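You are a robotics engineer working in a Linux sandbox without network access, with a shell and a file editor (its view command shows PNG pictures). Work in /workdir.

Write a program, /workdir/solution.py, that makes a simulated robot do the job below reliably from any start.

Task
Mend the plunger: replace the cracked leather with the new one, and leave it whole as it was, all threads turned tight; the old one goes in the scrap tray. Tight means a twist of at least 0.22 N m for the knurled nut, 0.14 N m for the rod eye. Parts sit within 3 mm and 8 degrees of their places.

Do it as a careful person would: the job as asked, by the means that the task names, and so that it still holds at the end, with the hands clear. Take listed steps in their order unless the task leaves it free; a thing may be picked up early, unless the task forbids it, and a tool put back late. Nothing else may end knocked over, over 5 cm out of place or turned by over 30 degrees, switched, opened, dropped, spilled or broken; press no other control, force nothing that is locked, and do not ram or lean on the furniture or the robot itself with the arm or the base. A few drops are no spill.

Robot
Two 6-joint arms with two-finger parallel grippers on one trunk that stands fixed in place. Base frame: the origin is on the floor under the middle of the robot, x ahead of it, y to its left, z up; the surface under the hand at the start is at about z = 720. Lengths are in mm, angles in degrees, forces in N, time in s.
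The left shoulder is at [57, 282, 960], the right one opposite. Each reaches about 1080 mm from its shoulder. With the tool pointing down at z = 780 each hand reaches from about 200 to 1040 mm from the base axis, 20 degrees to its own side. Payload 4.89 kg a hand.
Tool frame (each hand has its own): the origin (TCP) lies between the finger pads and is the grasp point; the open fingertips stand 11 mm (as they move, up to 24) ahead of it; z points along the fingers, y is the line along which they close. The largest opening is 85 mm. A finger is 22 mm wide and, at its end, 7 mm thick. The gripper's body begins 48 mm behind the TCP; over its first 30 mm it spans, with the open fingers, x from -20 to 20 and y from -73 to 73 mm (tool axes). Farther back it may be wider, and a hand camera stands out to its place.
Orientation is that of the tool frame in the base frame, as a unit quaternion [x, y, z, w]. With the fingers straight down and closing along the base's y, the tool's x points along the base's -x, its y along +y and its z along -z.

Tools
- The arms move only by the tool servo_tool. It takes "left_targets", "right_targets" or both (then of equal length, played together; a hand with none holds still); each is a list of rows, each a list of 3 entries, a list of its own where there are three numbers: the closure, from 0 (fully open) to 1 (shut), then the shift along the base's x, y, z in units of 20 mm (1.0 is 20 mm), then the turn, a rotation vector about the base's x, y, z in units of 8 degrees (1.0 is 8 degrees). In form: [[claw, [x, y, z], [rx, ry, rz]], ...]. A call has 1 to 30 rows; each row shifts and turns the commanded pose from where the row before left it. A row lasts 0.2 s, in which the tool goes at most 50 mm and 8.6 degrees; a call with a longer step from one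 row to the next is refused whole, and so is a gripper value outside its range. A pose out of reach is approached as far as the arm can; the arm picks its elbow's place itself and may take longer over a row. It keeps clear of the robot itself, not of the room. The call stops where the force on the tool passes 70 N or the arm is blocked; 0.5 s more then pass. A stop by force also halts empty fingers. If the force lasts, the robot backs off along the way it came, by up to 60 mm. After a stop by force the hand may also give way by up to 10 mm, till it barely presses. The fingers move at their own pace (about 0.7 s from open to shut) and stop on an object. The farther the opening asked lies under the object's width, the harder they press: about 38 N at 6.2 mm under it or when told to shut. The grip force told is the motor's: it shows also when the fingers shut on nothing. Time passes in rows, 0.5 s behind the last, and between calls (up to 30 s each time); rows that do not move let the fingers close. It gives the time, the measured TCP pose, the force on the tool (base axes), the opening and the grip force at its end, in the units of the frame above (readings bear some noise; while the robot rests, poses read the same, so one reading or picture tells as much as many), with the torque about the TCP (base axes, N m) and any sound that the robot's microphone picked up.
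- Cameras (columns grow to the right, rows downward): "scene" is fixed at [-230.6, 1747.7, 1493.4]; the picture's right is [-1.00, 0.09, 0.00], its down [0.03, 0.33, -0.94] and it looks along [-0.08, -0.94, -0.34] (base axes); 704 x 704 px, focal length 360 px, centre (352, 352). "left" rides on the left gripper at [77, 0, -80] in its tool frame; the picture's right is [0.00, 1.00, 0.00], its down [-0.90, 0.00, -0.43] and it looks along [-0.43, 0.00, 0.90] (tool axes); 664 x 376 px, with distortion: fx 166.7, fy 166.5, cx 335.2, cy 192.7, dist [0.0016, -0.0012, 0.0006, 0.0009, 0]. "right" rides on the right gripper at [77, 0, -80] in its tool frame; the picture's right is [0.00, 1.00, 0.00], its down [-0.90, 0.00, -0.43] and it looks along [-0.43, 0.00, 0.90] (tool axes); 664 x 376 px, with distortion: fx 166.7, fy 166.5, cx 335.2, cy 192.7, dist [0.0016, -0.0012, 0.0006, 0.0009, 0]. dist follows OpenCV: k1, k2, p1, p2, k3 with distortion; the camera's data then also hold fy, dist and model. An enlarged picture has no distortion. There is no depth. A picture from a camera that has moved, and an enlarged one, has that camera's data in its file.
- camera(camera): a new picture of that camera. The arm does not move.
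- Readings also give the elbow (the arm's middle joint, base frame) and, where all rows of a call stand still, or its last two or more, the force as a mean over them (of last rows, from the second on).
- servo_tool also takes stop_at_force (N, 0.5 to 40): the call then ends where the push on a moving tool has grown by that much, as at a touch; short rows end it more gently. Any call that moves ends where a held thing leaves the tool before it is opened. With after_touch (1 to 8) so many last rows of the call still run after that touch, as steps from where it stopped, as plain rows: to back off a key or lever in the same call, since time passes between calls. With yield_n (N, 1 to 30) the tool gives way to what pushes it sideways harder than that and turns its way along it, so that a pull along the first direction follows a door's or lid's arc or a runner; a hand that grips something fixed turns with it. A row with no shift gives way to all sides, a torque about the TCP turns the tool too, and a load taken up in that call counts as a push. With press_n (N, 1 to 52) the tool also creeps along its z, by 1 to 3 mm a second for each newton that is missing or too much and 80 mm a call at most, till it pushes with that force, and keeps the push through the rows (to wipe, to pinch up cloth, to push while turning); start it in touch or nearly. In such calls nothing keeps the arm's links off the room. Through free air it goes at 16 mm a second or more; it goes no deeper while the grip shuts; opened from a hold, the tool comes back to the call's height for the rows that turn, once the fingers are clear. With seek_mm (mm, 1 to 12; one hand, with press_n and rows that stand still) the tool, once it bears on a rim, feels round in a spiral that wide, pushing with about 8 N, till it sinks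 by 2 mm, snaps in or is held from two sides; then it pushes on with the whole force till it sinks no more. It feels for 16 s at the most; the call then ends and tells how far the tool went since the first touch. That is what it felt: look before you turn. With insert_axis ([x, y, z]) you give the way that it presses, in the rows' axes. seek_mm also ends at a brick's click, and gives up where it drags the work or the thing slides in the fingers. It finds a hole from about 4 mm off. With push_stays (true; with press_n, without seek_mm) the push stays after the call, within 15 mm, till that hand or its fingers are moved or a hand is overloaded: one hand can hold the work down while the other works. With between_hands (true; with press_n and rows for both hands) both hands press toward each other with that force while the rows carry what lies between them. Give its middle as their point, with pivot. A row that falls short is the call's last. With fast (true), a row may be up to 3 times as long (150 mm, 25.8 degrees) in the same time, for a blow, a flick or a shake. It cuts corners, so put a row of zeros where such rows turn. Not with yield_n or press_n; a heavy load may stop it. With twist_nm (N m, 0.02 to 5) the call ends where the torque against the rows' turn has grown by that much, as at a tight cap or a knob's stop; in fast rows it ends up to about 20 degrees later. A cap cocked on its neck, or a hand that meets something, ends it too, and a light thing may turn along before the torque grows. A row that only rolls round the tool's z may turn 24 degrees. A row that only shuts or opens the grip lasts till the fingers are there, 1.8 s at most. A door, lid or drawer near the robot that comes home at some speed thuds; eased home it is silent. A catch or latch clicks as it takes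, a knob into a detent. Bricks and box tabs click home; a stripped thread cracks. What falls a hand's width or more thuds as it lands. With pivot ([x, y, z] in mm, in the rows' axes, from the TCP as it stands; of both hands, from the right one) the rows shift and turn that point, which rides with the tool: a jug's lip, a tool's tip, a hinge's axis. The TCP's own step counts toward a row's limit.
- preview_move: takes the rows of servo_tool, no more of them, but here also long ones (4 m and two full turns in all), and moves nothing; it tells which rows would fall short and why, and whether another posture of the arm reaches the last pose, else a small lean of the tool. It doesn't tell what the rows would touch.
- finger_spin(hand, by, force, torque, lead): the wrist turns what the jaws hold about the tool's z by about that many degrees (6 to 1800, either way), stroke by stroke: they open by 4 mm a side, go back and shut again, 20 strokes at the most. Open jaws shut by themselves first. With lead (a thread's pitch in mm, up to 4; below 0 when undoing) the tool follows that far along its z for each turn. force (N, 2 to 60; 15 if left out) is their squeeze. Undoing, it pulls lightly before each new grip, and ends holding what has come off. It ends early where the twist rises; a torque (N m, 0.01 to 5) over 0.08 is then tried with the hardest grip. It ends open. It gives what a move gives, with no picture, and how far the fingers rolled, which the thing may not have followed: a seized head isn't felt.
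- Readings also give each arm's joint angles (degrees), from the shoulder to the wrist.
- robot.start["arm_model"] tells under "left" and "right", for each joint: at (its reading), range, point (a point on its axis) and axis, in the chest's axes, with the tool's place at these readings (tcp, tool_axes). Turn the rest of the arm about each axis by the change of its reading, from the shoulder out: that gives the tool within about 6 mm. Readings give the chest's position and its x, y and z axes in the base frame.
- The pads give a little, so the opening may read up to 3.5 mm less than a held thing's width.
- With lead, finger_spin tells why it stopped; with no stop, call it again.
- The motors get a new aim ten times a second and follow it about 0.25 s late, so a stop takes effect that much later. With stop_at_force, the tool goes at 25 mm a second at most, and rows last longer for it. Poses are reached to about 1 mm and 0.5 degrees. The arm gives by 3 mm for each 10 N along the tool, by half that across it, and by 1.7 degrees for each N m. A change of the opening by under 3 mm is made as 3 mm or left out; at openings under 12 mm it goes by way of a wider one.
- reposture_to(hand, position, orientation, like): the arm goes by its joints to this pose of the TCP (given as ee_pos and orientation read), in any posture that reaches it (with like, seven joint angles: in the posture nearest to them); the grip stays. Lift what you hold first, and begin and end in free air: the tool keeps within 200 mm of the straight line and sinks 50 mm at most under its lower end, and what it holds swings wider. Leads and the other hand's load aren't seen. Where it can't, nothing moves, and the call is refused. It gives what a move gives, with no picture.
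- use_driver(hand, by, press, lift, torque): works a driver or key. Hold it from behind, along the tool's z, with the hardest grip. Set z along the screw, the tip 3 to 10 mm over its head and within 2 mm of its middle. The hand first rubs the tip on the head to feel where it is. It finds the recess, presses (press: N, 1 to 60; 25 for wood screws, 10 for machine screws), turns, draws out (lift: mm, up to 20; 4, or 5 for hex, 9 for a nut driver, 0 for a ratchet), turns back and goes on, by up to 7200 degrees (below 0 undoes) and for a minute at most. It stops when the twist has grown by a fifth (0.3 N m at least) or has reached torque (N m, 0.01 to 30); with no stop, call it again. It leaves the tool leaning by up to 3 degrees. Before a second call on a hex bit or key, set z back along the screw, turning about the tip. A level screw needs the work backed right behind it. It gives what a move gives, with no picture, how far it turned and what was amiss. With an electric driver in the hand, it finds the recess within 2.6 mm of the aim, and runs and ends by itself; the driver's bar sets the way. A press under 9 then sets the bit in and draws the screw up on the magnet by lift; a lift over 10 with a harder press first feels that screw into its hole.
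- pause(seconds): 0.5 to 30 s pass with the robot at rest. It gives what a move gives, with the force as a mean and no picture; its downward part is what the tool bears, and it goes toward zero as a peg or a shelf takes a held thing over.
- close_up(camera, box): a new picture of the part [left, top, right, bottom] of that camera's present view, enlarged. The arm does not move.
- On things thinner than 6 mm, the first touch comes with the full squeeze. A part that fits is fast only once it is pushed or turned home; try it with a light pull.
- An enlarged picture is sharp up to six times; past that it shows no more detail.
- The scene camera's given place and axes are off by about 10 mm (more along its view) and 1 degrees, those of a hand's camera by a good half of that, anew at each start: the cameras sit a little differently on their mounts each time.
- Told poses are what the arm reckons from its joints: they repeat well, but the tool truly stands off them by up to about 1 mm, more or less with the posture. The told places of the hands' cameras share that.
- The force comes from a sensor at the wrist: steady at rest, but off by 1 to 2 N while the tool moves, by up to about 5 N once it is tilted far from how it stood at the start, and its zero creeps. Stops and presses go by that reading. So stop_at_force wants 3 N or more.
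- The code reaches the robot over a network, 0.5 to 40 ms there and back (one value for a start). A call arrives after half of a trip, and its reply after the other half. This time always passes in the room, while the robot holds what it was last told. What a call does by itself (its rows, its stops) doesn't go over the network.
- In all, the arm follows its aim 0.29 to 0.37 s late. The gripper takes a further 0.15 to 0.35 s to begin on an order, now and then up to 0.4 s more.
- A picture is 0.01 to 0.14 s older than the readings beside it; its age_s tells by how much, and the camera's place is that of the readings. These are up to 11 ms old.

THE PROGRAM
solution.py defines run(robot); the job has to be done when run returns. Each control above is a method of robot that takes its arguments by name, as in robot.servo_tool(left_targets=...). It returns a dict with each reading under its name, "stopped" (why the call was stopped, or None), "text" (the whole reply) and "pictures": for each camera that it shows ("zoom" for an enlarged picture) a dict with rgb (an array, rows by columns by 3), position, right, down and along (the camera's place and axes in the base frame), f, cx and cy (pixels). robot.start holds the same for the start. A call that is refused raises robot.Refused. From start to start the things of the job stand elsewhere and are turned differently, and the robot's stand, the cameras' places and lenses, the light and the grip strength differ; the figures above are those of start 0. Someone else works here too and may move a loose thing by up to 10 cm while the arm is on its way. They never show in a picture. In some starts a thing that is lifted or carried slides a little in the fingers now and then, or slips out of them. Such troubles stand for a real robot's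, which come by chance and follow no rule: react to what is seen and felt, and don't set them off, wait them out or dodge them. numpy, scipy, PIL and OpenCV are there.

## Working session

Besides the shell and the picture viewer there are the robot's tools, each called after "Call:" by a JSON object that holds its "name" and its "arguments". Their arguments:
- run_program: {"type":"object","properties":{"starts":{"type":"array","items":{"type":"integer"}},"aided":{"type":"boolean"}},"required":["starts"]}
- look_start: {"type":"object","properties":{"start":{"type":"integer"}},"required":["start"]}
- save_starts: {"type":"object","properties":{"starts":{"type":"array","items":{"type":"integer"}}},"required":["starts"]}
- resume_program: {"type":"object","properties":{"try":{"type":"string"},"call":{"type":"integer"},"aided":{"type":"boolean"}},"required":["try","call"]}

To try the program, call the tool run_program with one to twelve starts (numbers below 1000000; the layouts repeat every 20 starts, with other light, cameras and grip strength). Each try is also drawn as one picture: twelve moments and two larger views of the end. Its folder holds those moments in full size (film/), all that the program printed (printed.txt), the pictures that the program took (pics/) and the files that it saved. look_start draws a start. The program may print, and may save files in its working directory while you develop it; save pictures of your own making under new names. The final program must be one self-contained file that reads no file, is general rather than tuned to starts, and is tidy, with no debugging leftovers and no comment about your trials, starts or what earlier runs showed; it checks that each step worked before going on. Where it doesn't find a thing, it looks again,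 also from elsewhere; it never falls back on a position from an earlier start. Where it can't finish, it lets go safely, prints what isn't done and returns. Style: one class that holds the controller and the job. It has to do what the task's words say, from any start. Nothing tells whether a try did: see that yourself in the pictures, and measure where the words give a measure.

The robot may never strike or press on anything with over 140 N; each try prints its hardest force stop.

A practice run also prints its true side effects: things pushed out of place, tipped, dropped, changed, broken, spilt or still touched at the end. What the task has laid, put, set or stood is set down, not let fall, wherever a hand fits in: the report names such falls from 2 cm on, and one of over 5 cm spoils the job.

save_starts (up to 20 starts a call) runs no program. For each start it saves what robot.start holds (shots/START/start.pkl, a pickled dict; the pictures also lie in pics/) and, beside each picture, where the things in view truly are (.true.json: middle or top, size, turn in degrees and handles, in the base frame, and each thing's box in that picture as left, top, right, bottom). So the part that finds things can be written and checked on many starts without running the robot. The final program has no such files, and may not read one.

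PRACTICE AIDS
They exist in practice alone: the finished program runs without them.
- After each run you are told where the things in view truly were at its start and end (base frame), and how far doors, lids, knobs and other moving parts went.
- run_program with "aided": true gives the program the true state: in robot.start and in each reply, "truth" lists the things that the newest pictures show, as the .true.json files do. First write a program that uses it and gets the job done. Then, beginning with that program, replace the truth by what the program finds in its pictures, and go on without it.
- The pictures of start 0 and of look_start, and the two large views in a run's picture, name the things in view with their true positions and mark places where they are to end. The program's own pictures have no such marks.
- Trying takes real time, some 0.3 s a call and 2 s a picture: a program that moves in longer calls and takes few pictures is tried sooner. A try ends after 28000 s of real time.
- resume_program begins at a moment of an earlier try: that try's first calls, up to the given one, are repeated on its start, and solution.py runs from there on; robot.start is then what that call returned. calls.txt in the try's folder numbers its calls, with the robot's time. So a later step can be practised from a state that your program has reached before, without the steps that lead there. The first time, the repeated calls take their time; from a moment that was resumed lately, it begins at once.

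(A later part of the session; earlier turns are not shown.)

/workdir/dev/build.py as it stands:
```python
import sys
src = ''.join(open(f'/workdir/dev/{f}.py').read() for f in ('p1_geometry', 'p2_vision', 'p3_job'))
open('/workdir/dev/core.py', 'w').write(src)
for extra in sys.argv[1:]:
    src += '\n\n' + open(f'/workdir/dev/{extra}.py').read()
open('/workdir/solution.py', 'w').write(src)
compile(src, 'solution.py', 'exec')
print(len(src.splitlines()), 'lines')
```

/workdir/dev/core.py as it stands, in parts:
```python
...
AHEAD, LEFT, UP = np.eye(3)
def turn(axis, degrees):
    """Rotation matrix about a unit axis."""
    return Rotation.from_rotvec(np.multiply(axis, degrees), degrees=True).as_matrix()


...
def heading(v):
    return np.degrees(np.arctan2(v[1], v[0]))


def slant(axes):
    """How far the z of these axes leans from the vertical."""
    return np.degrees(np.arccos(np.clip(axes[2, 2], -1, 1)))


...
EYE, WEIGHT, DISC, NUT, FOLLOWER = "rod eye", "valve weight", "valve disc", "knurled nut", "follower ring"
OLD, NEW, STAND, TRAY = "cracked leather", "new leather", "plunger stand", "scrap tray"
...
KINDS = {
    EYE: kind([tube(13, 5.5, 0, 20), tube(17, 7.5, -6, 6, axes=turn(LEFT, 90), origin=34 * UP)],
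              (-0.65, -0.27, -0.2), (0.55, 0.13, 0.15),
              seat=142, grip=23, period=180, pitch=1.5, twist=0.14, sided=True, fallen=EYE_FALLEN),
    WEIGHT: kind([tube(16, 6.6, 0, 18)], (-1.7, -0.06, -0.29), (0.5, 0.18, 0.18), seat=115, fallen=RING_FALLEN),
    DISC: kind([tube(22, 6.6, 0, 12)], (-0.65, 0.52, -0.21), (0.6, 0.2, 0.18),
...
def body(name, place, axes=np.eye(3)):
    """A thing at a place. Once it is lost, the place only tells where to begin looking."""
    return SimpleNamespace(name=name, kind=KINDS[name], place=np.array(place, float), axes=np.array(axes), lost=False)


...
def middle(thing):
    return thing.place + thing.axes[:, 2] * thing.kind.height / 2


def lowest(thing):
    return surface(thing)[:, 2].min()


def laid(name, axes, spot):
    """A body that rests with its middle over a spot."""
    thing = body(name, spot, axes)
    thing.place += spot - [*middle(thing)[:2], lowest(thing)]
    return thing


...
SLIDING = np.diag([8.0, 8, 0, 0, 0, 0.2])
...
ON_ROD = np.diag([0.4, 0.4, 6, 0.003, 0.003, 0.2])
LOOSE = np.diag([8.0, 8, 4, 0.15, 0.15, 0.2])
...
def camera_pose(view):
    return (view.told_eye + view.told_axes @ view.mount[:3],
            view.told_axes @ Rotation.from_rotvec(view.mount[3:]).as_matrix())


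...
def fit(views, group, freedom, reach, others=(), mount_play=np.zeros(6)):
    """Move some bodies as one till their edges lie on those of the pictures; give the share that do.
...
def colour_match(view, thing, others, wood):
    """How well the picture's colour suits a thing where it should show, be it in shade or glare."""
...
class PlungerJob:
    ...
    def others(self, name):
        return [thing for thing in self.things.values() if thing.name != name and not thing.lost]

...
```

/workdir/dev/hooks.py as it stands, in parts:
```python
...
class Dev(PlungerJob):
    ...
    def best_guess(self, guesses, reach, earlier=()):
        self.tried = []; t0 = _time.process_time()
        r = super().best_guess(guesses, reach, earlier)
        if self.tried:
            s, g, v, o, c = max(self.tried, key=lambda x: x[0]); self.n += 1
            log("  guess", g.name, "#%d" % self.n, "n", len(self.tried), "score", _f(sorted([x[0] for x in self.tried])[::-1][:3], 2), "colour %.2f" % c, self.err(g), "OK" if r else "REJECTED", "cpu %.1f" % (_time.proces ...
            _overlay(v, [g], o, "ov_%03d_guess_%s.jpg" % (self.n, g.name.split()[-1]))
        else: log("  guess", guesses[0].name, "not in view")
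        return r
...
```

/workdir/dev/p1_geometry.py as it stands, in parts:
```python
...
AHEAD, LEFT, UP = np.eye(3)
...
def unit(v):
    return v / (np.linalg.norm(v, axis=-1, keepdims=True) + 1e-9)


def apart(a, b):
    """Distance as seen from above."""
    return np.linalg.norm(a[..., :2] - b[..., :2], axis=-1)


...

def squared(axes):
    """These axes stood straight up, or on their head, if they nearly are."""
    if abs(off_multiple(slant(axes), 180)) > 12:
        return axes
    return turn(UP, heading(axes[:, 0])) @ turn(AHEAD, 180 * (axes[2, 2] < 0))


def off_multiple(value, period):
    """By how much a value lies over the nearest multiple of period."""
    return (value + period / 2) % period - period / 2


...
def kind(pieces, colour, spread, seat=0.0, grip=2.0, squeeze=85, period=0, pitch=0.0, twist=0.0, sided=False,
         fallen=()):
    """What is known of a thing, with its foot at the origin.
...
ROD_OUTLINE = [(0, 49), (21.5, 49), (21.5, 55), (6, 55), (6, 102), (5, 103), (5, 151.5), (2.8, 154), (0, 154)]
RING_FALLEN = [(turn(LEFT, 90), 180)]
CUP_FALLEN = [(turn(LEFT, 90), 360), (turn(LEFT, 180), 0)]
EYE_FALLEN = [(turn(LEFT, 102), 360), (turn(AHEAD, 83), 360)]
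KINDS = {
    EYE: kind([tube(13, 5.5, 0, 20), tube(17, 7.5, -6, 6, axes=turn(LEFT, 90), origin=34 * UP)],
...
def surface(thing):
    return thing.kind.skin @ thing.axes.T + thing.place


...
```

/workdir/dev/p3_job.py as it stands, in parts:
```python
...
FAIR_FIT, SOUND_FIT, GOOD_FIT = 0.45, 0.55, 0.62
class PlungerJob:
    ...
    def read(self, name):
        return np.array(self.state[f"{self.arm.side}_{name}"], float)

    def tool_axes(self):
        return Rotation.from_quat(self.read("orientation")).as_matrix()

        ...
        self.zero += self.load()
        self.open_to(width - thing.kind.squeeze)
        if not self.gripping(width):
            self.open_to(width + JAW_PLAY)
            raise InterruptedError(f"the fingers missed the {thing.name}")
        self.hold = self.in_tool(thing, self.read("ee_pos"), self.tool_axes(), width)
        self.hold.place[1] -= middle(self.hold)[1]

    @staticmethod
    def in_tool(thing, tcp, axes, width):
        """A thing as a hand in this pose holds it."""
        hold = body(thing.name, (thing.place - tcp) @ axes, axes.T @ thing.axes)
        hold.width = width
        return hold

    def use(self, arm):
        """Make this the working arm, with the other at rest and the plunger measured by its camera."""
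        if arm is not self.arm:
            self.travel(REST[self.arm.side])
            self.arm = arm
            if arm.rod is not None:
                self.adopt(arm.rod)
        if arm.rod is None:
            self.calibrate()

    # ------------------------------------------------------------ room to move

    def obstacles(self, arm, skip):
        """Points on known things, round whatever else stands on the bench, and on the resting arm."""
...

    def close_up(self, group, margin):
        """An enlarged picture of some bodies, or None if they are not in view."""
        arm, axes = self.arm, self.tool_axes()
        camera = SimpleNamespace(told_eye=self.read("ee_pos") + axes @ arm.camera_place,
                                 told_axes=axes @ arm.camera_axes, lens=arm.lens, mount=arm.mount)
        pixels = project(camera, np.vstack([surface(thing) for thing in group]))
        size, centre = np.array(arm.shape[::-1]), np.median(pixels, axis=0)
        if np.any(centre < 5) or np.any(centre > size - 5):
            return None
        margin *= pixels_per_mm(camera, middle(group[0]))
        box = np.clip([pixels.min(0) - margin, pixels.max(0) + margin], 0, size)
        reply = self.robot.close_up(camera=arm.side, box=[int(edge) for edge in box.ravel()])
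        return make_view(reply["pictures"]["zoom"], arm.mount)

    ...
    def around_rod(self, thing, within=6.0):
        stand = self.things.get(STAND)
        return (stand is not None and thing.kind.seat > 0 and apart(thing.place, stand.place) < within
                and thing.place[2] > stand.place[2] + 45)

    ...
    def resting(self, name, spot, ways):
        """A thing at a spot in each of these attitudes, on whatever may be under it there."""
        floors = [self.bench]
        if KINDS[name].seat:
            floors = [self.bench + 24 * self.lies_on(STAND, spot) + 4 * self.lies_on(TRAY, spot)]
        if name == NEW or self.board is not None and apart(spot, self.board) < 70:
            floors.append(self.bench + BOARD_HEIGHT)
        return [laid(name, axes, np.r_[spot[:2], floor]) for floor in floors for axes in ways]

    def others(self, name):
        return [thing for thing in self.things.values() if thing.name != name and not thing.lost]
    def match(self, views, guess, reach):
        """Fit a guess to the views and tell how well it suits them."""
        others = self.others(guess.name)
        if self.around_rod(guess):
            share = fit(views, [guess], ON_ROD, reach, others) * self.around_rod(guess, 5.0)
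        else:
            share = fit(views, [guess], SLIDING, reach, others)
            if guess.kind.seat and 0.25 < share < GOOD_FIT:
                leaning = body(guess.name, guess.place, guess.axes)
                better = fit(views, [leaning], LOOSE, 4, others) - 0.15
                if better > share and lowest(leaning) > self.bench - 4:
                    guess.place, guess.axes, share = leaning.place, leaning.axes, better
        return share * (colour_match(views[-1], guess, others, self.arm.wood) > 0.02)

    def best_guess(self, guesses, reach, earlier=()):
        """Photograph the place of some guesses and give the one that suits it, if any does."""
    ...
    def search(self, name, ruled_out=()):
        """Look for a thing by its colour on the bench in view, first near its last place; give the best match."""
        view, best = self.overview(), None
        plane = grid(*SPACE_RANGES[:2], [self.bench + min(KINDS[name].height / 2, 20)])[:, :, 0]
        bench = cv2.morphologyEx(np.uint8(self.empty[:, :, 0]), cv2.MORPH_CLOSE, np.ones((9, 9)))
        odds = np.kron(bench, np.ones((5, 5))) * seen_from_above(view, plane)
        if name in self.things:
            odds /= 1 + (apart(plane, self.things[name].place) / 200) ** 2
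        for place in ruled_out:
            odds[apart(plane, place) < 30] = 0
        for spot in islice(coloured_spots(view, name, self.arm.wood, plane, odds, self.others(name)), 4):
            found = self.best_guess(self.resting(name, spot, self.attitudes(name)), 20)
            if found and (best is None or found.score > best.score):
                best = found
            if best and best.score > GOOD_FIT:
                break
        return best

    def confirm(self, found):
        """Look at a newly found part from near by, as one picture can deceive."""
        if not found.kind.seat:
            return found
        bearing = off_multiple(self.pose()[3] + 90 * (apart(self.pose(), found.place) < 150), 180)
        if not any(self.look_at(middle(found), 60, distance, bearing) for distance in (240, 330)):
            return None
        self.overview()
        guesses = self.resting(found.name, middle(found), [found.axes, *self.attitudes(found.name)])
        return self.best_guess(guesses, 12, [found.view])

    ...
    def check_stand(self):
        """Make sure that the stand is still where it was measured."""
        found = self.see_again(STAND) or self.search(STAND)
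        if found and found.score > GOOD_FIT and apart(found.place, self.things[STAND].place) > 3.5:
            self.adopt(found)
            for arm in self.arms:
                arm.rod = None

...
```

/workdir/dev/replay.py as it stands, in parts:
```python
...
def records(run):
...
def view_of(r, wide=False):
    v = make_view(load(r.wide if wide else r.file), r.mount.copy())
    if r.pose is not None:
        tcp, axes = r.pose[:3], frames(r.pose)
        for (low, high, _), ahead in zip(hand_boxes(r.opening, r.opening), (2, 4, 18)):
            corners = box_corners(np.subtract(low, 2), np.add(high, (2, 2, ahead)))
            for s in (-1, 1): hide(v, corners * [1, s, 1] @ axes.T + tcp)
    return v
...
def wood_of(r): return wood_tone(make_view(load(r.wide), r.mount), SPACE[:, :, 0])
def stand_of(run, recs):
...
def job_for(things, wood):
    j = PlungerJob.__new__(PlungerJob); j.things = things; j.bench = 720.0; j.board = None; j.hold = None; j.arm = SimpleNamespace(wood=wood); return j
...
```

View /tmp/m1.png

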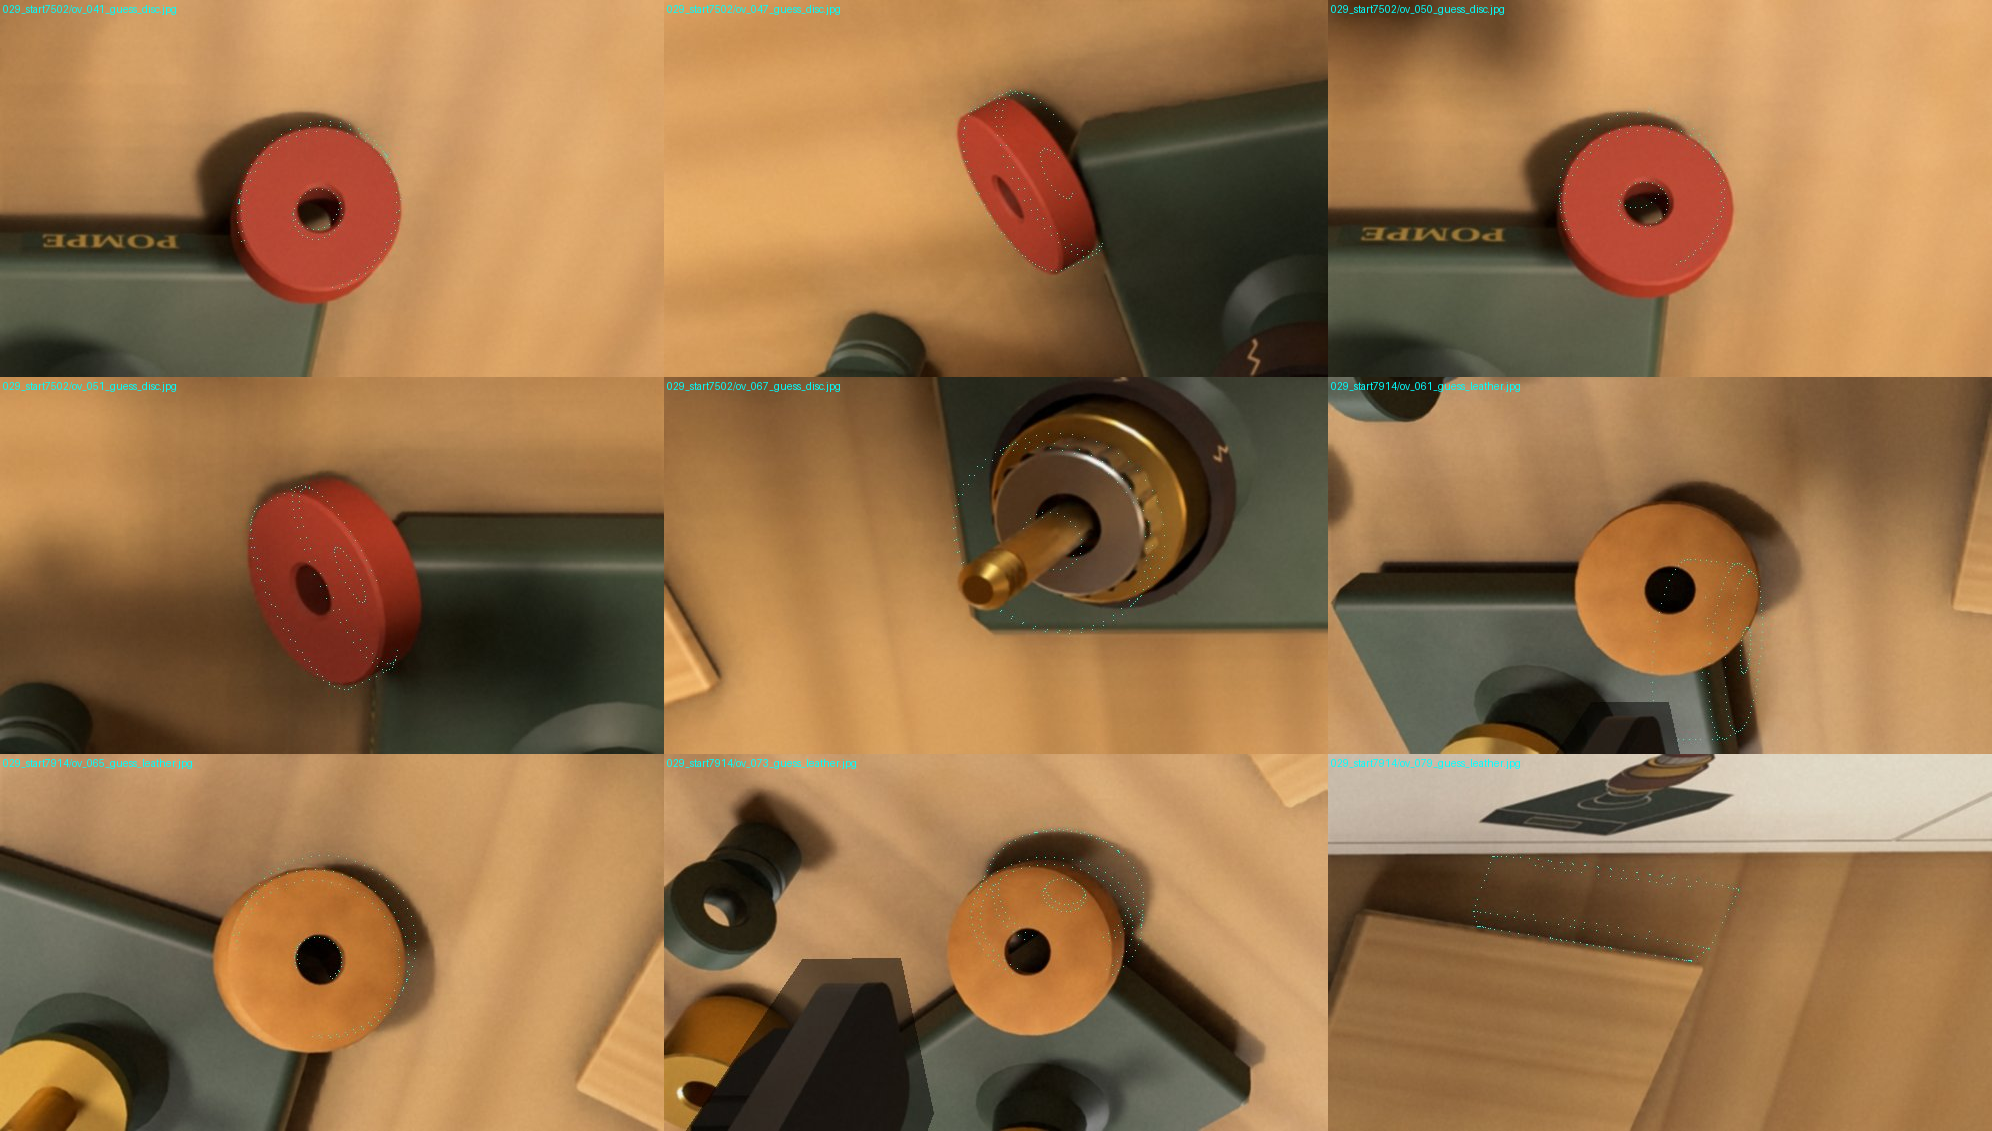

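```bash
cd /workdir; for f in p1_geometry p2_vision p3_job; do cp dev/$f.py dev/$f.py.bak6; done
cat > dev/t31.py <<'E'
from replay import *
import time
def leaning(name, spot, leans, step):
    return [laid(name, turn(UP, yaw) @ turn(LEFT, lean), np.r_[spot[:2], 720]) for lean in leans for yaw in range(0, 360, step)]
for run, name, centre, t0, leans, stack in (('runs/029_start7502', DISC, (584, -65, 740), 185, (25, 55), (OLD, FOLLOWER, NUT)), ('runs/029_start7914', NEW, (690, 128, 744), 421, (25, 55, 125, 155), ())):
    recs = records(run); stand = stand_of(run, recs); centre = np.array(centre, float)
    things = {STAND: stand, **{n: body(n, stand.place + UP * KINDS[n].seat, stand.axes) for n in stack}}
    k = 0
    for r in recs:
        if r.name != name or r.t < t0 or r.n < 9: continue
        err = np.array(ast.literal_eval(r.rest[4:r.rest.index(']') + 1]))
        if np.hypot(*err[:2]) > 30: continue
        k += 1
        if k > 14: break
        v = view_of(r); j = job_for(things, wood_of(r)); eye = camera_pose(v)[0]
        spot = eye + (centre - eye) * (eye[2] - 720 - KINDS[name].height / 2) / (eye[2] - centre[2]) + [3, -3, 0]
        t = time.time(); out = []
        for g in leaning(name, spot, leans, 30):
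            s0 = fit([v], [g], SLIDING, 20, j.others(name)); s1 = fit([v], [g], LOOSE, 4, j.others(name)); s2 = fit([v], [g], LOOSE, 4, j.others(name))
            out.append((s0, s1, s2, g))
        out.sort(key=lambda o: -o[1]); s0, s1, s2, g = out[0]
        print(name, r.no, 'was %.2f' % r.score, 'now %.2f %.2f %.2f' % (s0, s1, s2), 'best s0 %.2f s2 %.2f' % (max(o[0] for o in out), max(o[2] for o in out)), np.round(middle(g) - centre, 1), 'slant %.0f head %.0f' % (slant(g.axes), heading(g.axes[:, 2])), 'low %.1f' % lowest(g), 'dist %.0f' % np.linalg.norm(eye - centre), 'cpu %.1f' % (time.time() - t))
E
python3 dev/t31.py
```

```text
valve disc 41 was 0.42 now 0.62 0.83 0.83 best s0 0.64 s2 0.83 [-0.8 -0.1  1.1] slant 48 head 179 low 721.5 dist 275 cpu 1.3
valve disc 44 was 0.41 now 0.49 0.84 0.84 best s0 0.52 s2 0.84 [-0.4 -0.4  1.5] slant 48 head -180 low 721.8 dist 350 cpu 1.3
valve disc 47 was 0.45 now 0.52 0.84 0.83 best s0 0.52 s2 0.84 [-0.   0.7  1.4] slant 48 head 180 low 721.7 dist 287 cpu 1.3
valve disc 50 was 0.49 now 0.66 0.84 0.83 best s0 0.66 s2 0.84 [-1.3 -0.   1. ] slant 48 head 179 low 721.3 dist 228 cpu 1.3
valve disc 51 was 0.36 now 0.56 0.86 0.86 best s0 0.56 s2 0.86 [-0.7  1.1  1.9] slant 48 head 180 low 722.3 dist 225 cpu 1.2
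valve disc 54 was 0.38 now 0.51 0.84 0.84 best s0 0.56 s2 0.84 [-0.7 -0.4  1.6] slant 49 head -180 low 721.8 dist 410 cpu 1.2
valve disc 55 was 0.26 now 0.51 0.83 0.83 best s0 0.57 s2 0.83 [-0.7 -0.4  1.7] slant 49 head 180 low 721.9 dist 410 cpu 1.3
valve disc 59 was 0.31 now 0.48 0.84 0.84 best s0 0.48 s2 0.84 [-0.3 -0.2  1.4] slant 48 head 180 low 721.7 dist 301 cpu 1.3
valve disc 60 was 0.44 now 0.51 0.85 0.84 best s0 0.51 s2 0.84 [-0.1 -0.1  1.3] slant 48 head -180 low 721.6 dist 301 cpu 1.3
valve disc 63 was 0.35 now 0.53 0.85 0.84 best s0 0.53 s2 0.85 [-0.1  0.9  1.5] slant 48 head 180 low 721.8 dist 277 cpu 1.3
valve disc 64 was 0.30 now 0.54 0.84 0.84 best s0 0.54 s2 0.84 [-0.2  0.9  1.5] slant 48 head 180 low 721.8 dist 276 cpu 1.3
valve disc 71 was 0.43 now 0.61 0.83 0.82 best s0 0.64 s2 0.82 [-1.   0.4  1.1] slant 48 head 179 low 721.4 dist 275 cpu 1.3
valve disc 74 was 0.42 now 0.51 0.85 0.84 best s0 0.51 s2 0.84 [-0.3 -0.3  1.7] slant 48 head 180 low 722.0 dist 350 cpu 1.2
valve disc 77 was 0.43 now 0.52 0.83 0.83 best s0 0.52 s2 0.84 [-0.2  0.4  1. ] slant 48 head 180 low 721.4 dist 287 cpu 1.3
new leather 61 was 0.43 now 0.47 0.70 0.70 best s0 0.49 s2 0.71 [-1.7  1.2  1.8] slant 147 head -34 low 721.6 dist 250 cpu 3.1
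new leather 65 was 0.47 now 0.51 0.65 0.66 best s0 0.52 s2 0.66 [-2.   0.3  5.4] slant 153 head -26 low 727.3 dist 412 cpu 3.1
new leather 69 was 0.43 now 0.46 0.57 0.57 best s0 0.51 s2 0.58 [-0.1 -0.3  1. ] slant 153 head -31 low 723.1 dist 246 cpu 3.1
new leather 73 was 0.44 now 0.48 0.67 0.68 best s0 0.53 s2 0.69 [-0.8  1.4  1.6] slant 147 head -35 low 721.4 dist 317 cpu 3.2
new leather 77 was 0.45 now 0.53 0.67 0.66 best s0 0.55 s2 0.67 [0.7 0.  1.3] slant 148 head -33 low 721.6 dist 424 cpu 3.6
new leather 82 was 0.45 now 0.48 0.68 0.69 best s0 0.50 s2 0.69 [-0.5 -1.3  2.6] slant 148 head -31 low 722.6 dist 521 cpu 3.2
new leather 86 was 0.35 now 0.40 0.58 0.56 best s0 0.40 s2 0.57 [ 2.  -1.5  1.7] slant 145 head -38 low 720.7 dist 574 cpu 3.2
new leather 88 was 0.36 now 0.38 0.56 0.59 best s0 0.40 s2 0.59 [ 2.  -1.4  1.4] slant 145 head -39 low 720.5 dist 574 cpu 3.1
new leather 90 was 0.43 now 0.40 0.59 0.61 best s0 0.44 s2 0.61 [ 1.1 -3.2  2. ] slant 146 head -41 low 721.6 dist 648 cpu 3.0
new leather 93 was 0.42 now 0.45 0.59 0.60 best s0 0.45 s2 0.61 [ 1.7 -2.7  1.4] slant 147 head -38 low 721.2 dist 648 cpu 3.0
new leather 95 was 0.47 now 0.56 0.64 0.64 best s0 0.59 s2 0.66 [-2.4 -1.   3.9] slant 150 head -21 low 724.9 dist 432 cpu 3.2
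new leather 119 was 0.53 now 0.46 0.69 0.69 best s0 0.50 s2 0.69 [-1.4  1.5  2.8] slant 147 head -33 low 722.8 dist 260 cpu 2.8
new leather 123 was 0.50 now 0.41 0.58 0.62 best s0 0.45 s2 0.62 [-0.1 -0.7  2.1] slant 144 head -37 low 721.0 dist 248 cpu 3.0
new leather 124 was 0.41 now 0.46 0.62 0.60 best s0 0.59 s2 0.62 [-0.8  1.7  4.4] slant 150 head -32 low 725.1 dist 433 cpu 2.9
```

```bash
cd /workdir; python3 - <<'E'
import re
def sub(f, a, b):
    s = open(f).read(); assert s.count(a) == 1, (f, a, s.count(a)); open(f, 'w').write(s.replace(a, b))
g, j = 'dev/p1_geometry.py', 'dev/p3_job.py'
sub(g, '''def squared(axes):''', '''def leans(axes):
    """Whether a part with these axes neither stands nor lies, and so must lean on something."""
    return abs(off_multiple(slant(axes), 90)) > 15


def squared(axes):''')
sub(g, '''RING_FALLEN = [(turn(LEFT, 90), 180)]
CUP_FALLEN = [(turn(LEFT, 90), 360), (turn(LEFT, 180), 0)]
EYE_FALLEN = [(turn(LEFT, 102), 360), (turn(AHEAD, 83), 360)]
''', '''RING_FALLEN = [(turn(LEFT, 25), 360), (turn(LEFT, 55), 360), (turn(LEFT, 90), 180)]
CUP_FALLEN = [(turn(LEFT, lean), 360) for lean in (25, 55, 90, 125, 155)] + [(turn(LEFT, 180), 0)]
EYE_FALLEN = [(turn(axis, lean), 360) for axis, flat in ((LEFT, 102), (AHEAD, 83)) for lean in (55, flat, 128)]
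''')
sub(j, '''        return [laid(name, axes, np.r_[spot[:2], floor]) for floor in floors for axes in ways]
''', '''        return [laid(name, axes, np.r_[spot[:2], floor])
                for axes in ways for floor in ([self.bench] if leans(axes) else floors)]
''')
sub(j, '''        if self.around_rod(guess):
            share = fit(views, [guess], ON_ROD, reach, others) * self.around_rod(guess, 5.0)
        else:
            share = fit(views, [guess], SLIDING, reach, others)
            if guess.kind.seat and 0.25 < share < GOOD_FIT:
                leaning = body(guess.name, guess.place, guess.axes)
                better = fit(views, [leaning], LOOSE, 4, others) - 0.15
                if better > share and lowest(leaning) > self.bench - 4:
                    guess.place, guess.axes, share = leaning.place, leaning.axes, better
        return share * (colour_match(views[-1], guess, others, self.arm.wood) > 0.02)
''', '''        if self.around_rod(guess):
            share = fit(views, [guess], ON_ROD, reach, others)
            possible = self.around_rod(guess, 5.0) and guess.place[2] > self.bench + guess.kind.seat - 4
            return share * (possible and colour_match(views[-1], guess, others, self.arm.wood) > 0.08)
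        share = fit(views, [guess], SLIDING, reach, others)
        if guess.kind.seat and share > 0.25 and (share < GOOD_FIT or leans(guess.axes)):
            tipped = body(guess.name, guess.place, guess.axes)
            better = fit(views, [tipped], LOOSE, 4, others) - (0.03 if leans(tipped.axes) else 0.15)
            if better > share and lowest(tipped) > self.bench - 4:
                guess.place, guess.axes, share = tipped.place, tipped.axes, better
        return share * (colour_match(views[-1], guess, others, self.arm.wood) > 0.02)
''')
sub(j, '''    @staticmethod
    def attitudes(name):
        """The ways in which a thing may have come to rest."""
        part = KINDS[name]
        ways = [turn(UP, yaw) for yaw in range(0, part.period or 1, 10)]
        return ways + [turn(UP, yaw) @ fallen for fallen, period in part.fallen for yaw in range(0, period or 1, 24)]

    def see_again(self, name):
        """Look for a thing at its last place, or anywhere along the rod, from where the hand is."""
        known, part = self.things.get(name), KINDS[name]
        if known and self.around_rod(known, 70):
            self.check_stand()
''', '''    def attitudes(self, name, spot):
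        """The ways in which a thing may have come to rest at a spot."""
        part = KINDS[name]
        ways = [turn(UP, yaw) for yaw in range(0, part.period or 1, 10)]
        ways += [turn(UP, yaw) @ fallen for fallen, period in part.fallen for yaw in range(0, period or 1, 24)]
        propped = any(apart(surface(thing), spot).min() < part.size + 15 for thing in self.others(name))
        return [axes for axes in ways if propped or not leans(axes)]

    def see_again(self, name):
        """Look for a thing at its last place, or anywhere along the rod, from where the hand is.

        Only a view from the side tells the parts on the rod apart.
        """
        known, part = self.things.get(name), KINDS[name]
        if known and self.around_rod(known, 70):
            sight = unit(self.camera().told_eye - self.things[STAND].place - 95 * UP)
            if sight[2] > 0.8:
                return None
            self.check_stand()
''')
sub(j, '''    def close_up(self, group, margin):
        """An enlarged picture of some bodies, or None if they are not in view."""
        arm, axes = self.arm, self.tool_axes()
        camera = SimpleNamespace(told_eye=self.read("ee_pos") + axes @ arm.camera_place,
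                                 told_axes=axes @ arm.camera_axes, lens=arm.lens, mount=arm.mount)
''', '''    def camera(self):
        """The working hand's camera as it stands."""
        arm, axes = self.arm, self.tool_axes()
        return SimpleNamespace(told_eye=self.read("ee_pos") + axes @ arm.camera_place,
                               told_axes=axes @ arm.camera_axes, lens=arm.lens, mount=arm.mount)

    def close_up(self, group, margin):
        """An enlarged picture of some bodies, or None if they are not in view."""
        arm, camera = self.arm, self.camera()
''')
sub(j, "self.resting(name, spot, self.attitudes(name)), 20)", "self.resting(name, spot, self.attitudes(name, spot)), 20)")
sub(j, '''        guesses = self.resting(found.name, middle(found), [found.axes, *self.attitudes(found.name)])
''', '''        spot = middle(found)
        guesses = self.resting(found.name, spot, [found.axes, *self.attitudes(found.name, spot)])
''')
E
python3 dev/build.py; cat dev/mock.py
```

```text
1394 lines
"""Crude offline stand-in for the robot: only for finding logic errors."""
import pickle, json, sys, re, types, numpy as np, cv2
from scipy.spatial.transform import Rotation as Rot
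src = open('/workdir/dev/core.py').read()
src = src.replace("return SimpleNamespace(edges=edges, contains=contains,", "return SimpleNamespace(mesh=('l', outline, axes, origin), edges=edges, contains=contains,")
src = src.replace("return SimpleNamespace(edges=lambda eye:", "return SimpleNamespace(mesh=('b', outline, half, 0), edges=lambda eye:")
src = src.replace("    wrist = tcp +", "    postures.joints = arm.at + change\n    wrist = tcp +")
C = types.ModuleType('core'); exec(compile(src, 'core.py', 'exec'), C.__dict__)
UP = C.UP; WOOD = np.array([4.86, .31, .45])
def rgb_of(t):
    m, a, b = t; g = m + (b - a) / 3
    return np.exp([g + a, g, g - b]) - 12
def quads(piece):
    k, o, a, org = piece.mesh; Q = []
    for p, q in zip(o, np.roll(o, -1, 0)):
        n = int(np.linalg.norm(q - p) / 6) + 1
        for u, v in zip(np.linspace(p, q, n + 1), np.linspace(p, q, n + 1)[1:]):
            if k == 'l':
                t = np.linspace(0, 2 * np.pi, 33); ring = lambda w: np.c_[w[0] * np.cos(t), w[0] * np.sin(t), np.full(33, w[1])] @ a.T + org
                A, B = ring(u), ring(v); Q += list(np.stack([A[:-1], A[1:], B[1:], B[:-1]], 1))
            elif q is not o[0] and not np.allclose(q, o[0]):
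                c = np.array([[1, 1], [-1, 1], [-1, -1], [1, -1], [1, 1]]); ring = lambda w: np.c_[c * (a - w[0]), np.full(5, w[1])]
                A, B = ring(u), ring(v); Q += list(np.stack([A[:-1], A[1:], B[1:], B[:-1]], 1))
    if k == 'b': Q.append(np.c_[np.array([[1, 1], [-1, 1], [-1, -1], [1, -1]]) * (a - o[-1, 0]), np.full(4, o[-1, 1])])
    return np.array(Q)
MESH = {n: [quads(p) for p in k.pieces] for n, k in C.KINDS.items()}
class Refused(Exception): pass
class Fake:
    Refused = Refused
    def __init__(s, start, seed=0, slip=0., move=0.):
        s.rng = np.random.default_rng(seed); s.slip, s.mv = slip, move
        d = pickle.load(open(f'/workdir/shots/{start}/start.pkl', 'rb')); T = {}
        for c in ('left', 'right', 'scene'):
            for t in json.load(open(f'/workdir/shots/{start}/pics/000_{c}.true.json'))['things']: T[t['name']] = t
        S = np.r_[T['cracked leather']['centre'][:2], 720.]; yaw = T['cracked leather']['yaw']; s.S = S
        s.th = {C.STAND: C.body(C.STAND, S, C.turn(UP, yaw + 90))}
        for n in (C.OLD, *C.ABOVE_LEATHER): s.th[n] = C.body(n, S + UP * C.KINDS[n].seat, C.turn(UP, yaw + 90))
        s.th[C.NEW] = C.body(C.NEW, np.r_[T['new leather']['centre'][:2], 730.]); s.board = s.th[C.NEW].place.copy()
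        s.th[C.TRAY] = C.body(C.TRAY, np.r_[T['scrap tin']['top'][:2], 720.], C.turn(UP, T['scrap tin']['yaw']))
        sg = -np.sign(yaw); s.leaf = S + sg * np.array([250, -310, 0]); s.sg = sg
        s.thread = {C.EYE: 0., C.NUT: 0.}
        s.arms = {h: C.make_arm(h, d) for h in ('left', 'right')}
        s.p = {h: np.array(d[h + '_ee_pos']) for h in s.arms}; s.R = {h: Rot.from_quat(d[h + '_orientation']).as_matrix() for h in s.arms}
        s.az = {h: 0. for h in s.arms}; s.op = {h: 85. for h in s.arms}; s.held = {h: None for h in s.arms}
        s.F = {h: np.zeros(6) for h in s.arms}; s.t = 0; s.calls = 0; s.pics = 0; s.wind = 0; s.events = []
        s.mount = {h: np.r_[s.rng.normal(0, 3.5, 3), s.rng.normal(0, .008, 3)] for h in s.arms}
        s.start = dict(d, **s.reply()); s.start['pictures'] = {h: s.camera(h)['pictures'][h] for h in s.arms}
    def pose(s, h): R = s.R[h]; return np.r_[s.p[h], s.az[h], np.degrees(np.arctan2(R[2, 0], -R[2, 2]))]
    def reply(s, stopped=None):
        r = dict(stopped=stopped, text='', t=round(s.t, 1))
        for h in s.arms:
            spare, _ = C.postures(s.arms[h], s.pose(h)[None]); q = C.postures.joints[0]
            if spare[0] < -0.5: s.note('OUT OF REACH', h, s.pose(h).round(), q.round())
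            r.update({h + '_ee_pos': s.p[h].round(1).tolist(), h + '_orientation': Rot.from_matrix(s.R[h]).as_quat().round(4).tolist(), h + '_opening': s.op[h],
                      h + '_ft_force': s.F[h][:3].tolist(), h + '_moment': s.F[h][3:].tolist(), h + '_joint angles': np.insert(q, 2, 0).tolist(), h + '_finger_force': 20 * bool(s.held[h])})
        return r
    def note(s, *a): s.events.append(a); print('   [mock %.0f]' % s.t, *a)
    def floor(s, t):
        if C.apart(t.place, s.S) < 4 and C.slant(t.axes) < 8 and t.place[2] > 760:
            if t.name in s.thread: return t.place[2]
            return 720 + t.kind.seat + 6 * t.kind.pitch
        m = C.middle(t)
        if C.apart(m, s.S) < 22: return 874
        on = lambda n: np.all(np.abs((m - s.th[n].place) @ s.th[n].axes)[:2] < C.KINDS[n].skin.max(0)[:2])
        return 720 + max(24 * on(C.STAND), 4 * on(C.TRAY), 10 * (C.apart(m, s.board) < 55))
    def drop(s, t, slip):
        fall = C.lowest(t) - s.floor(t)
        if fall > 3 and not slip: s.note('FALL', t.name, round(fall, 1))
        if C.apart(t.place, s.S) < 4 and C.lowest(t) > 760 and C.slant(t.axes) < 8: t.place[2] -= fall; return
        axes, spot = t.axes, C.middle(t)
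        if t.name == C.EYE and C.slant(axes) > 60:
            flat = abs(axes[2, 0]) > .7; axes = C.turn(UP, C.heading(axes[:, 2]) + 90 * (not flat)) @ t.kind.fallen[1 - flat][0]
        if slip and fall <= 60 and 12 < abs(C.off_multiple(C.slant(axes), 90)): axes = np.eye(3)
        if fall > 60:
            axes = C.turn(UP, s.rng.uniform(0, 360)) @ [np.eye(3), *[f for f, _ in t.kind.fallen] * 2][s.rng.integers(1 + 2 * len(t.kind.fallen))]
            for k in range(100):
                spot = C.middle(t) + s.rng.normal(0, 20 + k, 3); e = np.abs(spot - s.S)[:2] - [55, 65]
                if (e.max() > t.kind.size or (e.max() < -8 and C.apart(spot, s.S) > 20 + t.kind.size)) and all(o is t or o.name == C.STAND or o.place[2] > 760 or C.apart(spot, C.middle(o)) > o.kind.size + t.kind.size for o in s.th.values()): break
        if t.name in (C.FOLLOWER, C.NUT, C.DISC, C.WEIGHT) and C.slant(axes) > 100: axes = axes @ C.turn(C.AHEAD, 180)
        n = C.laid(t.name, axes, np.r_[spot[:2], 720]); t.place, t.axes = n.place, n.axes; t.place[2] += s.floor(t) - 720
        if slip: s.note('SLIP', t.name, 'to', C.middle(t).round(), 'slant', round(C.slant(t.axes)))
    def servo_tool(s, left_targets=None, right_targets=None, stop_at_force=None, twist_nm=None, pivot=None, **kw):
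        h = 'left' if left_targets else 'right'; rows = left_targets or right_targets; s.calls += 1; s.t += .5
        assert 1 <= len(rows) <= 30; json.dumps([rows, pivot]); m0 = s.F[h][5]
        for claw, d, w in rows:
            d, w = np.array(d) * 20, np.array(w) * 8; s.t += max(.2, np.linalg.norm(d) / 25 if stop_at_force else 0)
            pure = np.linalg.norm(np.cross(w, s.R[h][:, 2])) < .4 and np.linalg.norm(d) < 1
            if np.linalg.norm(d) > 50 or np.linalg.norm(w) > (24 if pure else 8.6): raise Refused('row too long %s %s' % (d, w))
            want = 85 * (1 - claw); H = s.held[h]
            if abs(want - s.op[h]) > 3 and not (H and want < s.op[h]) and not np.any(d) and not np.any(w): s.t += .9
            if H and want > s.op[h]:
                s.held[h] = None; s.F[h][:] = 0; s.wind = 0; t = H[0]; H = None
                if t.name not in s.thread: s.drop(t, False)
            if not H:
                if want < s.op[h] - 1:
                    for t in s.th.values():
                        L = (C.surface(t) - s.p[h]) @ s.R[h]; tip = C.fingertip(12 if t.name == C.EYE else min(np.ptp(t.kind.skin[:, 0]), 60))
                        L = L[(np.abs(L[:, 0]) < 11) & (L[:, 2] < tip - 1) & (L[:, 2] > tip - 38) & (np.abs(L[:, 1]) < s.op[h] / 2)]
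                        if t.kind.seat and len(L) > 8 and np.ptp(L[:, 1]) > want:
                            if t.name == C.EYE and C.slant(t.axes) < 10:
                                a = C.off_multiple(C.heading(s.R[h][:, 1]) - C.heading(t.axes[:, 0]), 180); t.axes = C.turn(UP, a) @ t.axes
                                if t.name in s.thread: s.thread[t.name] += a
                                want = 12.
                            else: want = round(float(np.ptp(L[:, 1])), 1)
                            if t.name not in s.thread: t.place = t.place - s.R[h][:, 1] * ((C.middle(t) - s.p[h]) @ s.R[h][:, 1])
                            H = s.held[h] = [t, (t.place - s.p[h]) @ s.R[h], s.R[h].T @ t.axes]; break
                s.op[h] = want
            Q = C.turn(w, 1); old = s.p[h].copy()
            if pivot is not None: pv = np.array(pivot); d = d + pv - Q @ pv; pivot = Q @ pv
            s.p[h] = s.p[h] + d; s.R[h] = Q @ s.R[h]; s.az[h] += C.off_multiple(C.heading(s.R[h][:, 1]) - 90 - s.az[h], 360)
            if H:
                t = H[0]; goal = s.p[h] + s.R[h] @ H[1]; k = t.kind
                if t.name not in s.thread and k.pitch and C.apart(goal, s.S) < 3.5 and goal[2] < 720 + k.seat + 6 * k.pitch + .01 and goal[2] > 790 and w[2] < -1: s.thread[t.name] = 2160.
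                if t.name in s.thread:
                    a = s.thread[t.name] + w[2] - s.wind; s.wind = max(-a, 0); s.thread[t.name] = a = max(a, 0)
                    t.place = s.S + UP * (k.seat + a / 360 * k.pitch); t.axes = s.R[h] @ H[2]
                    s.F[h][2] = 2.3 * (t.place[2] - goal[2]); s.F[h][5] = (max(1 - a / 20, 0) * k.twist / .6 + .2 * s.wind + .02) if w[2] <= 0 else 0
                    if a > 2160: del s.thread[t.name]
                    if twist_nm and w[2] < 0 and s.F[h][5] - m0 > twist_nm: return s.reply('torque grew')
                    continue
                t.place, t.axes = goal, s.R[h] @ H[2]; pen = s.floor(t) - C.lowest(t); s.F[h][2] = 2.3 * max(pen, 0) - .8
                if pen > 0:
                    if stop_at_force and d[2] < 0: s.p[h][2] += pen; t.place[2] += pen; s.F[h][2] = 0; return s.reply('force')
                    if pen > 4: s.note('RAM', t.name, pen, t.place.round())
                    t.place[2] += pen
                elif pen < -15 and s.rng.random() < s.slip * np.linalg.norm(d) / 300:
                    s.held[h] = None; s.op[h] = 0; s.drop(t, True); return s.reply('the held thing left the tool')
            elif s.mv and s.rng.random() < s.mv * np.linalg.norm(d) / 1000:
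                loose = [t for t in s.th.values() if t.name != C.STAND and t.place[2] < 740 and t.name != C.OLD and (t.name != C.TRAY or s.th[C.OLD].place[2] > 760)]
                if loose:
                    t = min(loose, key=lambda t: C.apart(t.place, s.p[h]))
                    for _ in range(30):
                        q = t.place + np.r_[s.rng.uniform(-70, 70, 2), 0]
                        if np.linalg.norm(q - s.p[h]) > 100 and q[0] > 400 and all(o is t or o.place[2] > 760 or C.apart(q, o.place) > min(o.kind.size, 90) + t.kind.size + 10 for o in s.th.values()) and not np.all(np.abs(q - s.leaf)[:2] < np.array([100, 210]) + t.kind.size):
                            t.place = q
                            if t.name != C.TRAY: t.place[2] += s.floor(t) - C.lowest(t)
                            s.note('MOVED', t.name, q.round()); break
            for t in s.th.values():
                if H and t is H[0] or np.linalg.norm(C.middle(t) - s.p[h]) > 260: continue
                L = (C.surface(t) - s.p[h]) @ s.R[h]; L[:, 1] = np.abs(L[:, 1])
                g = [C.box_gaps(L, lo, hi) for lo, hi, _ in C.hand_boxes(s.op[h], s.op[h])]
                if min(g) < -.3:
                    if stop_at_force and d[2] < 0: s.p[h] = old; s.note('touch', t.name, int(np.argmin(g))); return s.reply('force')
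                    s.note('HIT', t.name, np.round(g, 1), s.pose(h).round())
        return s.reply()
    def render(s, h, f, cx, cy):
        a = s.arms[h]; E0, A0 = s.p[h] + s.R[h] @ a.camera_place, s.R[h] @ a.camera_axes
        E, A = E0 + A0 @ s.mount[h][:3], A0 @ Rot.from_rotvec(s.mount[h][3:]).as_matrix(); s.pics += 1
        im = np.zeros((376 * 2, 664 * 2, 3), np.uint8); im[:] = (130, 60, 45)
        def draw(Q, col, sort=True):
            N = C.unit(np.cross(Q[:, 2] - Q[:, 0], Q[:, 3] - Q[:, 1])); P = (Q - E) @ A; sh = .8 + .3 * (N @ [.3, .3, .9])
            ok = (P[..., 2].min(1) > 5) & ((((Q[:, 0] - E) * N).sum(1) < 0) | (not sort))
            U = ((P[..., :2] / np.maximum(P[..., 2:], 1) * f + [cx, cy] + .5) * 2 - .5) * 16; ok &= np.abs(U).max((1, 2)) < 3e6
            col = np.broadcast_to(col, (len(Q), 3))
            for i in (np.argsort(-np.linalg.norm(P.mean(1), axis=1)) if sort else range(len(Q))):
                if ok[i]: cv2.fillConvexPoly(im, U[i].astype(np.int32), np.clip(col[i] * (sh[i] if sort else 1), 0, 255).tolist(), 8, 4)
        def flat(x0, x1, y0, y1, z, n=1):
            X, Y = np.linspace(x0, x1, n + 1), np.linspace(y0, y1, n + 1)
            return np.array([[[X[i], Y[j], z], [X[i + 1], Y[j], z], [X[i + 1], Y[j + 1], z], [X[i], Y[j + 1], z]] for i in range(n) for j in range(n)])
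        draw(flat(330, 1060, s.S[1] - 580, s.S[1] + 580, 720, 20), rgb_of(WOOD), False)
        draw(flat(s.board[0] - 50, s.board[0] + 50, s.board[1] - 50, s.board[1] + 50, 730), rgb_of(WOOD + [.12, 0, 0]), False)
        L = flat(s.leaf[0] - 96, s.leaf[0] + 96, s.leaf[1] - 210, s.leaf[1] + 210, 721, 8); draw(L, (225, 215, 200), False)
        L[..., 2] = 853 + s.sg * (L[..., 0] - s.leaf[0]) * 265 / 193; draw(L, (235, 225, 205), False)
        Qs, cs = [], []
        for t in s.th.values():
            for i, Q in enumerate(MESH[t.name]):
                col = rgb_of(WOOD + (C.KINDS[C.FOLLOWER].colour if t.name == C.STAND and i == 2 else t.kind.colour)); Q = Q @ t.axes.T + t.place
                if t.kind.pieces[i].mesh[0] == 'b': draw(Q[-1:], col * 1.07, False); draw(Q[:-1], col)
                else: Qs.append(Q); cs.append(np.tile(col, (len(Q), 1)))
        draw(np.concatenate(Qs), np.concatenate(cs))
        for lo, hi, _ in C.hand_boxes(s.op[h], s.op[h])[:3]:
            for sd in (-1, 1):
                P = (C.box_corners(lo, hi) * [1, sd, 1] @ s.R[h].T + s.p[h] - E) @ A
                cv2.fillConvexPoly(im, cv2.convexHull(((P[:, :2] / P[:, 2:] * f + [cx, cy]) * 2).astype(np.int32)), (25, 25, 28))
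        im = np.clip(cv2.resize(im, (664, 376), interpolation=cv2.INTER_AREA) + s.rng.normal(0, 1, (376, 664, 3)), 0, 255).astype(np.uint8)
        return dict(rgb=im, position=E0, right=A0[:, 0], down=A0[:, 1], along=A0[:, 2], f=f, cx=cx, cy=cy)
    def camera(s, camera):
        K = s.arms[camera].lens; return dict(pictures={camera: s.render(camera, K[0, 0], K[0, 2], K[1, 2])})
    def close_up(s, camera, box):
        K = s.arms[camera].lens; l, t, r, b = box; assert r > l and b > t; k = min(6, 664 / (r - l), 376 / (b - t))
        return dict(pictures=dict(zoom=s.render(camera, K[0, 0] * k, 332 + (K[0, 2] - (l + r) / 2) * k, 188 + (K[1, 2] - (t + b) / 2) * k)))
    def verdict(s):
        ok = all(C.apart(s.th[n].place, s.S) < 3 and abs(s.th[n].place[2] - 720 - C.KINDS[n].seat) < 2 and C.slant(s.th[n].axes) < 8 for n in (C.NEW, *C.ABOVE_LEATHER))
        ok &= all(s.thread.get(n, 99) < 3 for n in (C.EYE, C.NUT)) and C.lowest(s.th[C.OLD]) < 726 and bool(np.all(np.abs((C.middle(s.th[C.OLD]) - s.th[C.TRAY].place) @ s.th[C.TRAY].axes)[:2] < [70, 60]))
        return 'ok' if ok else 'FAILED', 't', round(s.t), 'calls', s.calls, 'pics', s.pics, 'ring', round(C.heading(s.th[C.EYE].axes[:, 0]))
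if __name__ == '__main__':
    import time, os
    a = sys.argv[1:]; slip = float(os.environ.get('SLIP', 0)); mv = float(os.environ.get('MOVE', 0))
    class J(C.PlungerJob):
        def plan(s, name, goal):
            p = super().plan(name, goal)
            if os.environ.get('V'): print('%5.0f plan' % s.robot.t, name, goal, p and (p.arm.side, round(p.cost, 2), round(p.bearing), p.tilt, round(p.end)))
            return p
        def match(s, views, guess, reach):
            r = super().match(views, guess, reach)
            if os.environ.get('V') == '2': print('      match', guess.name, round(r, 2), (guess.place - s.robot.th[guess.name].place).round(1), round(C.slant(guess.axes)))
            return r
    for n in a:
        t0 = time.time(); r = Fake(int(n) % 20, int(n), slip, mv); j = J(r); j.mend(); print('START', n, *r.verdict(), 'real', round(time.time() - t0), flush=True)
```

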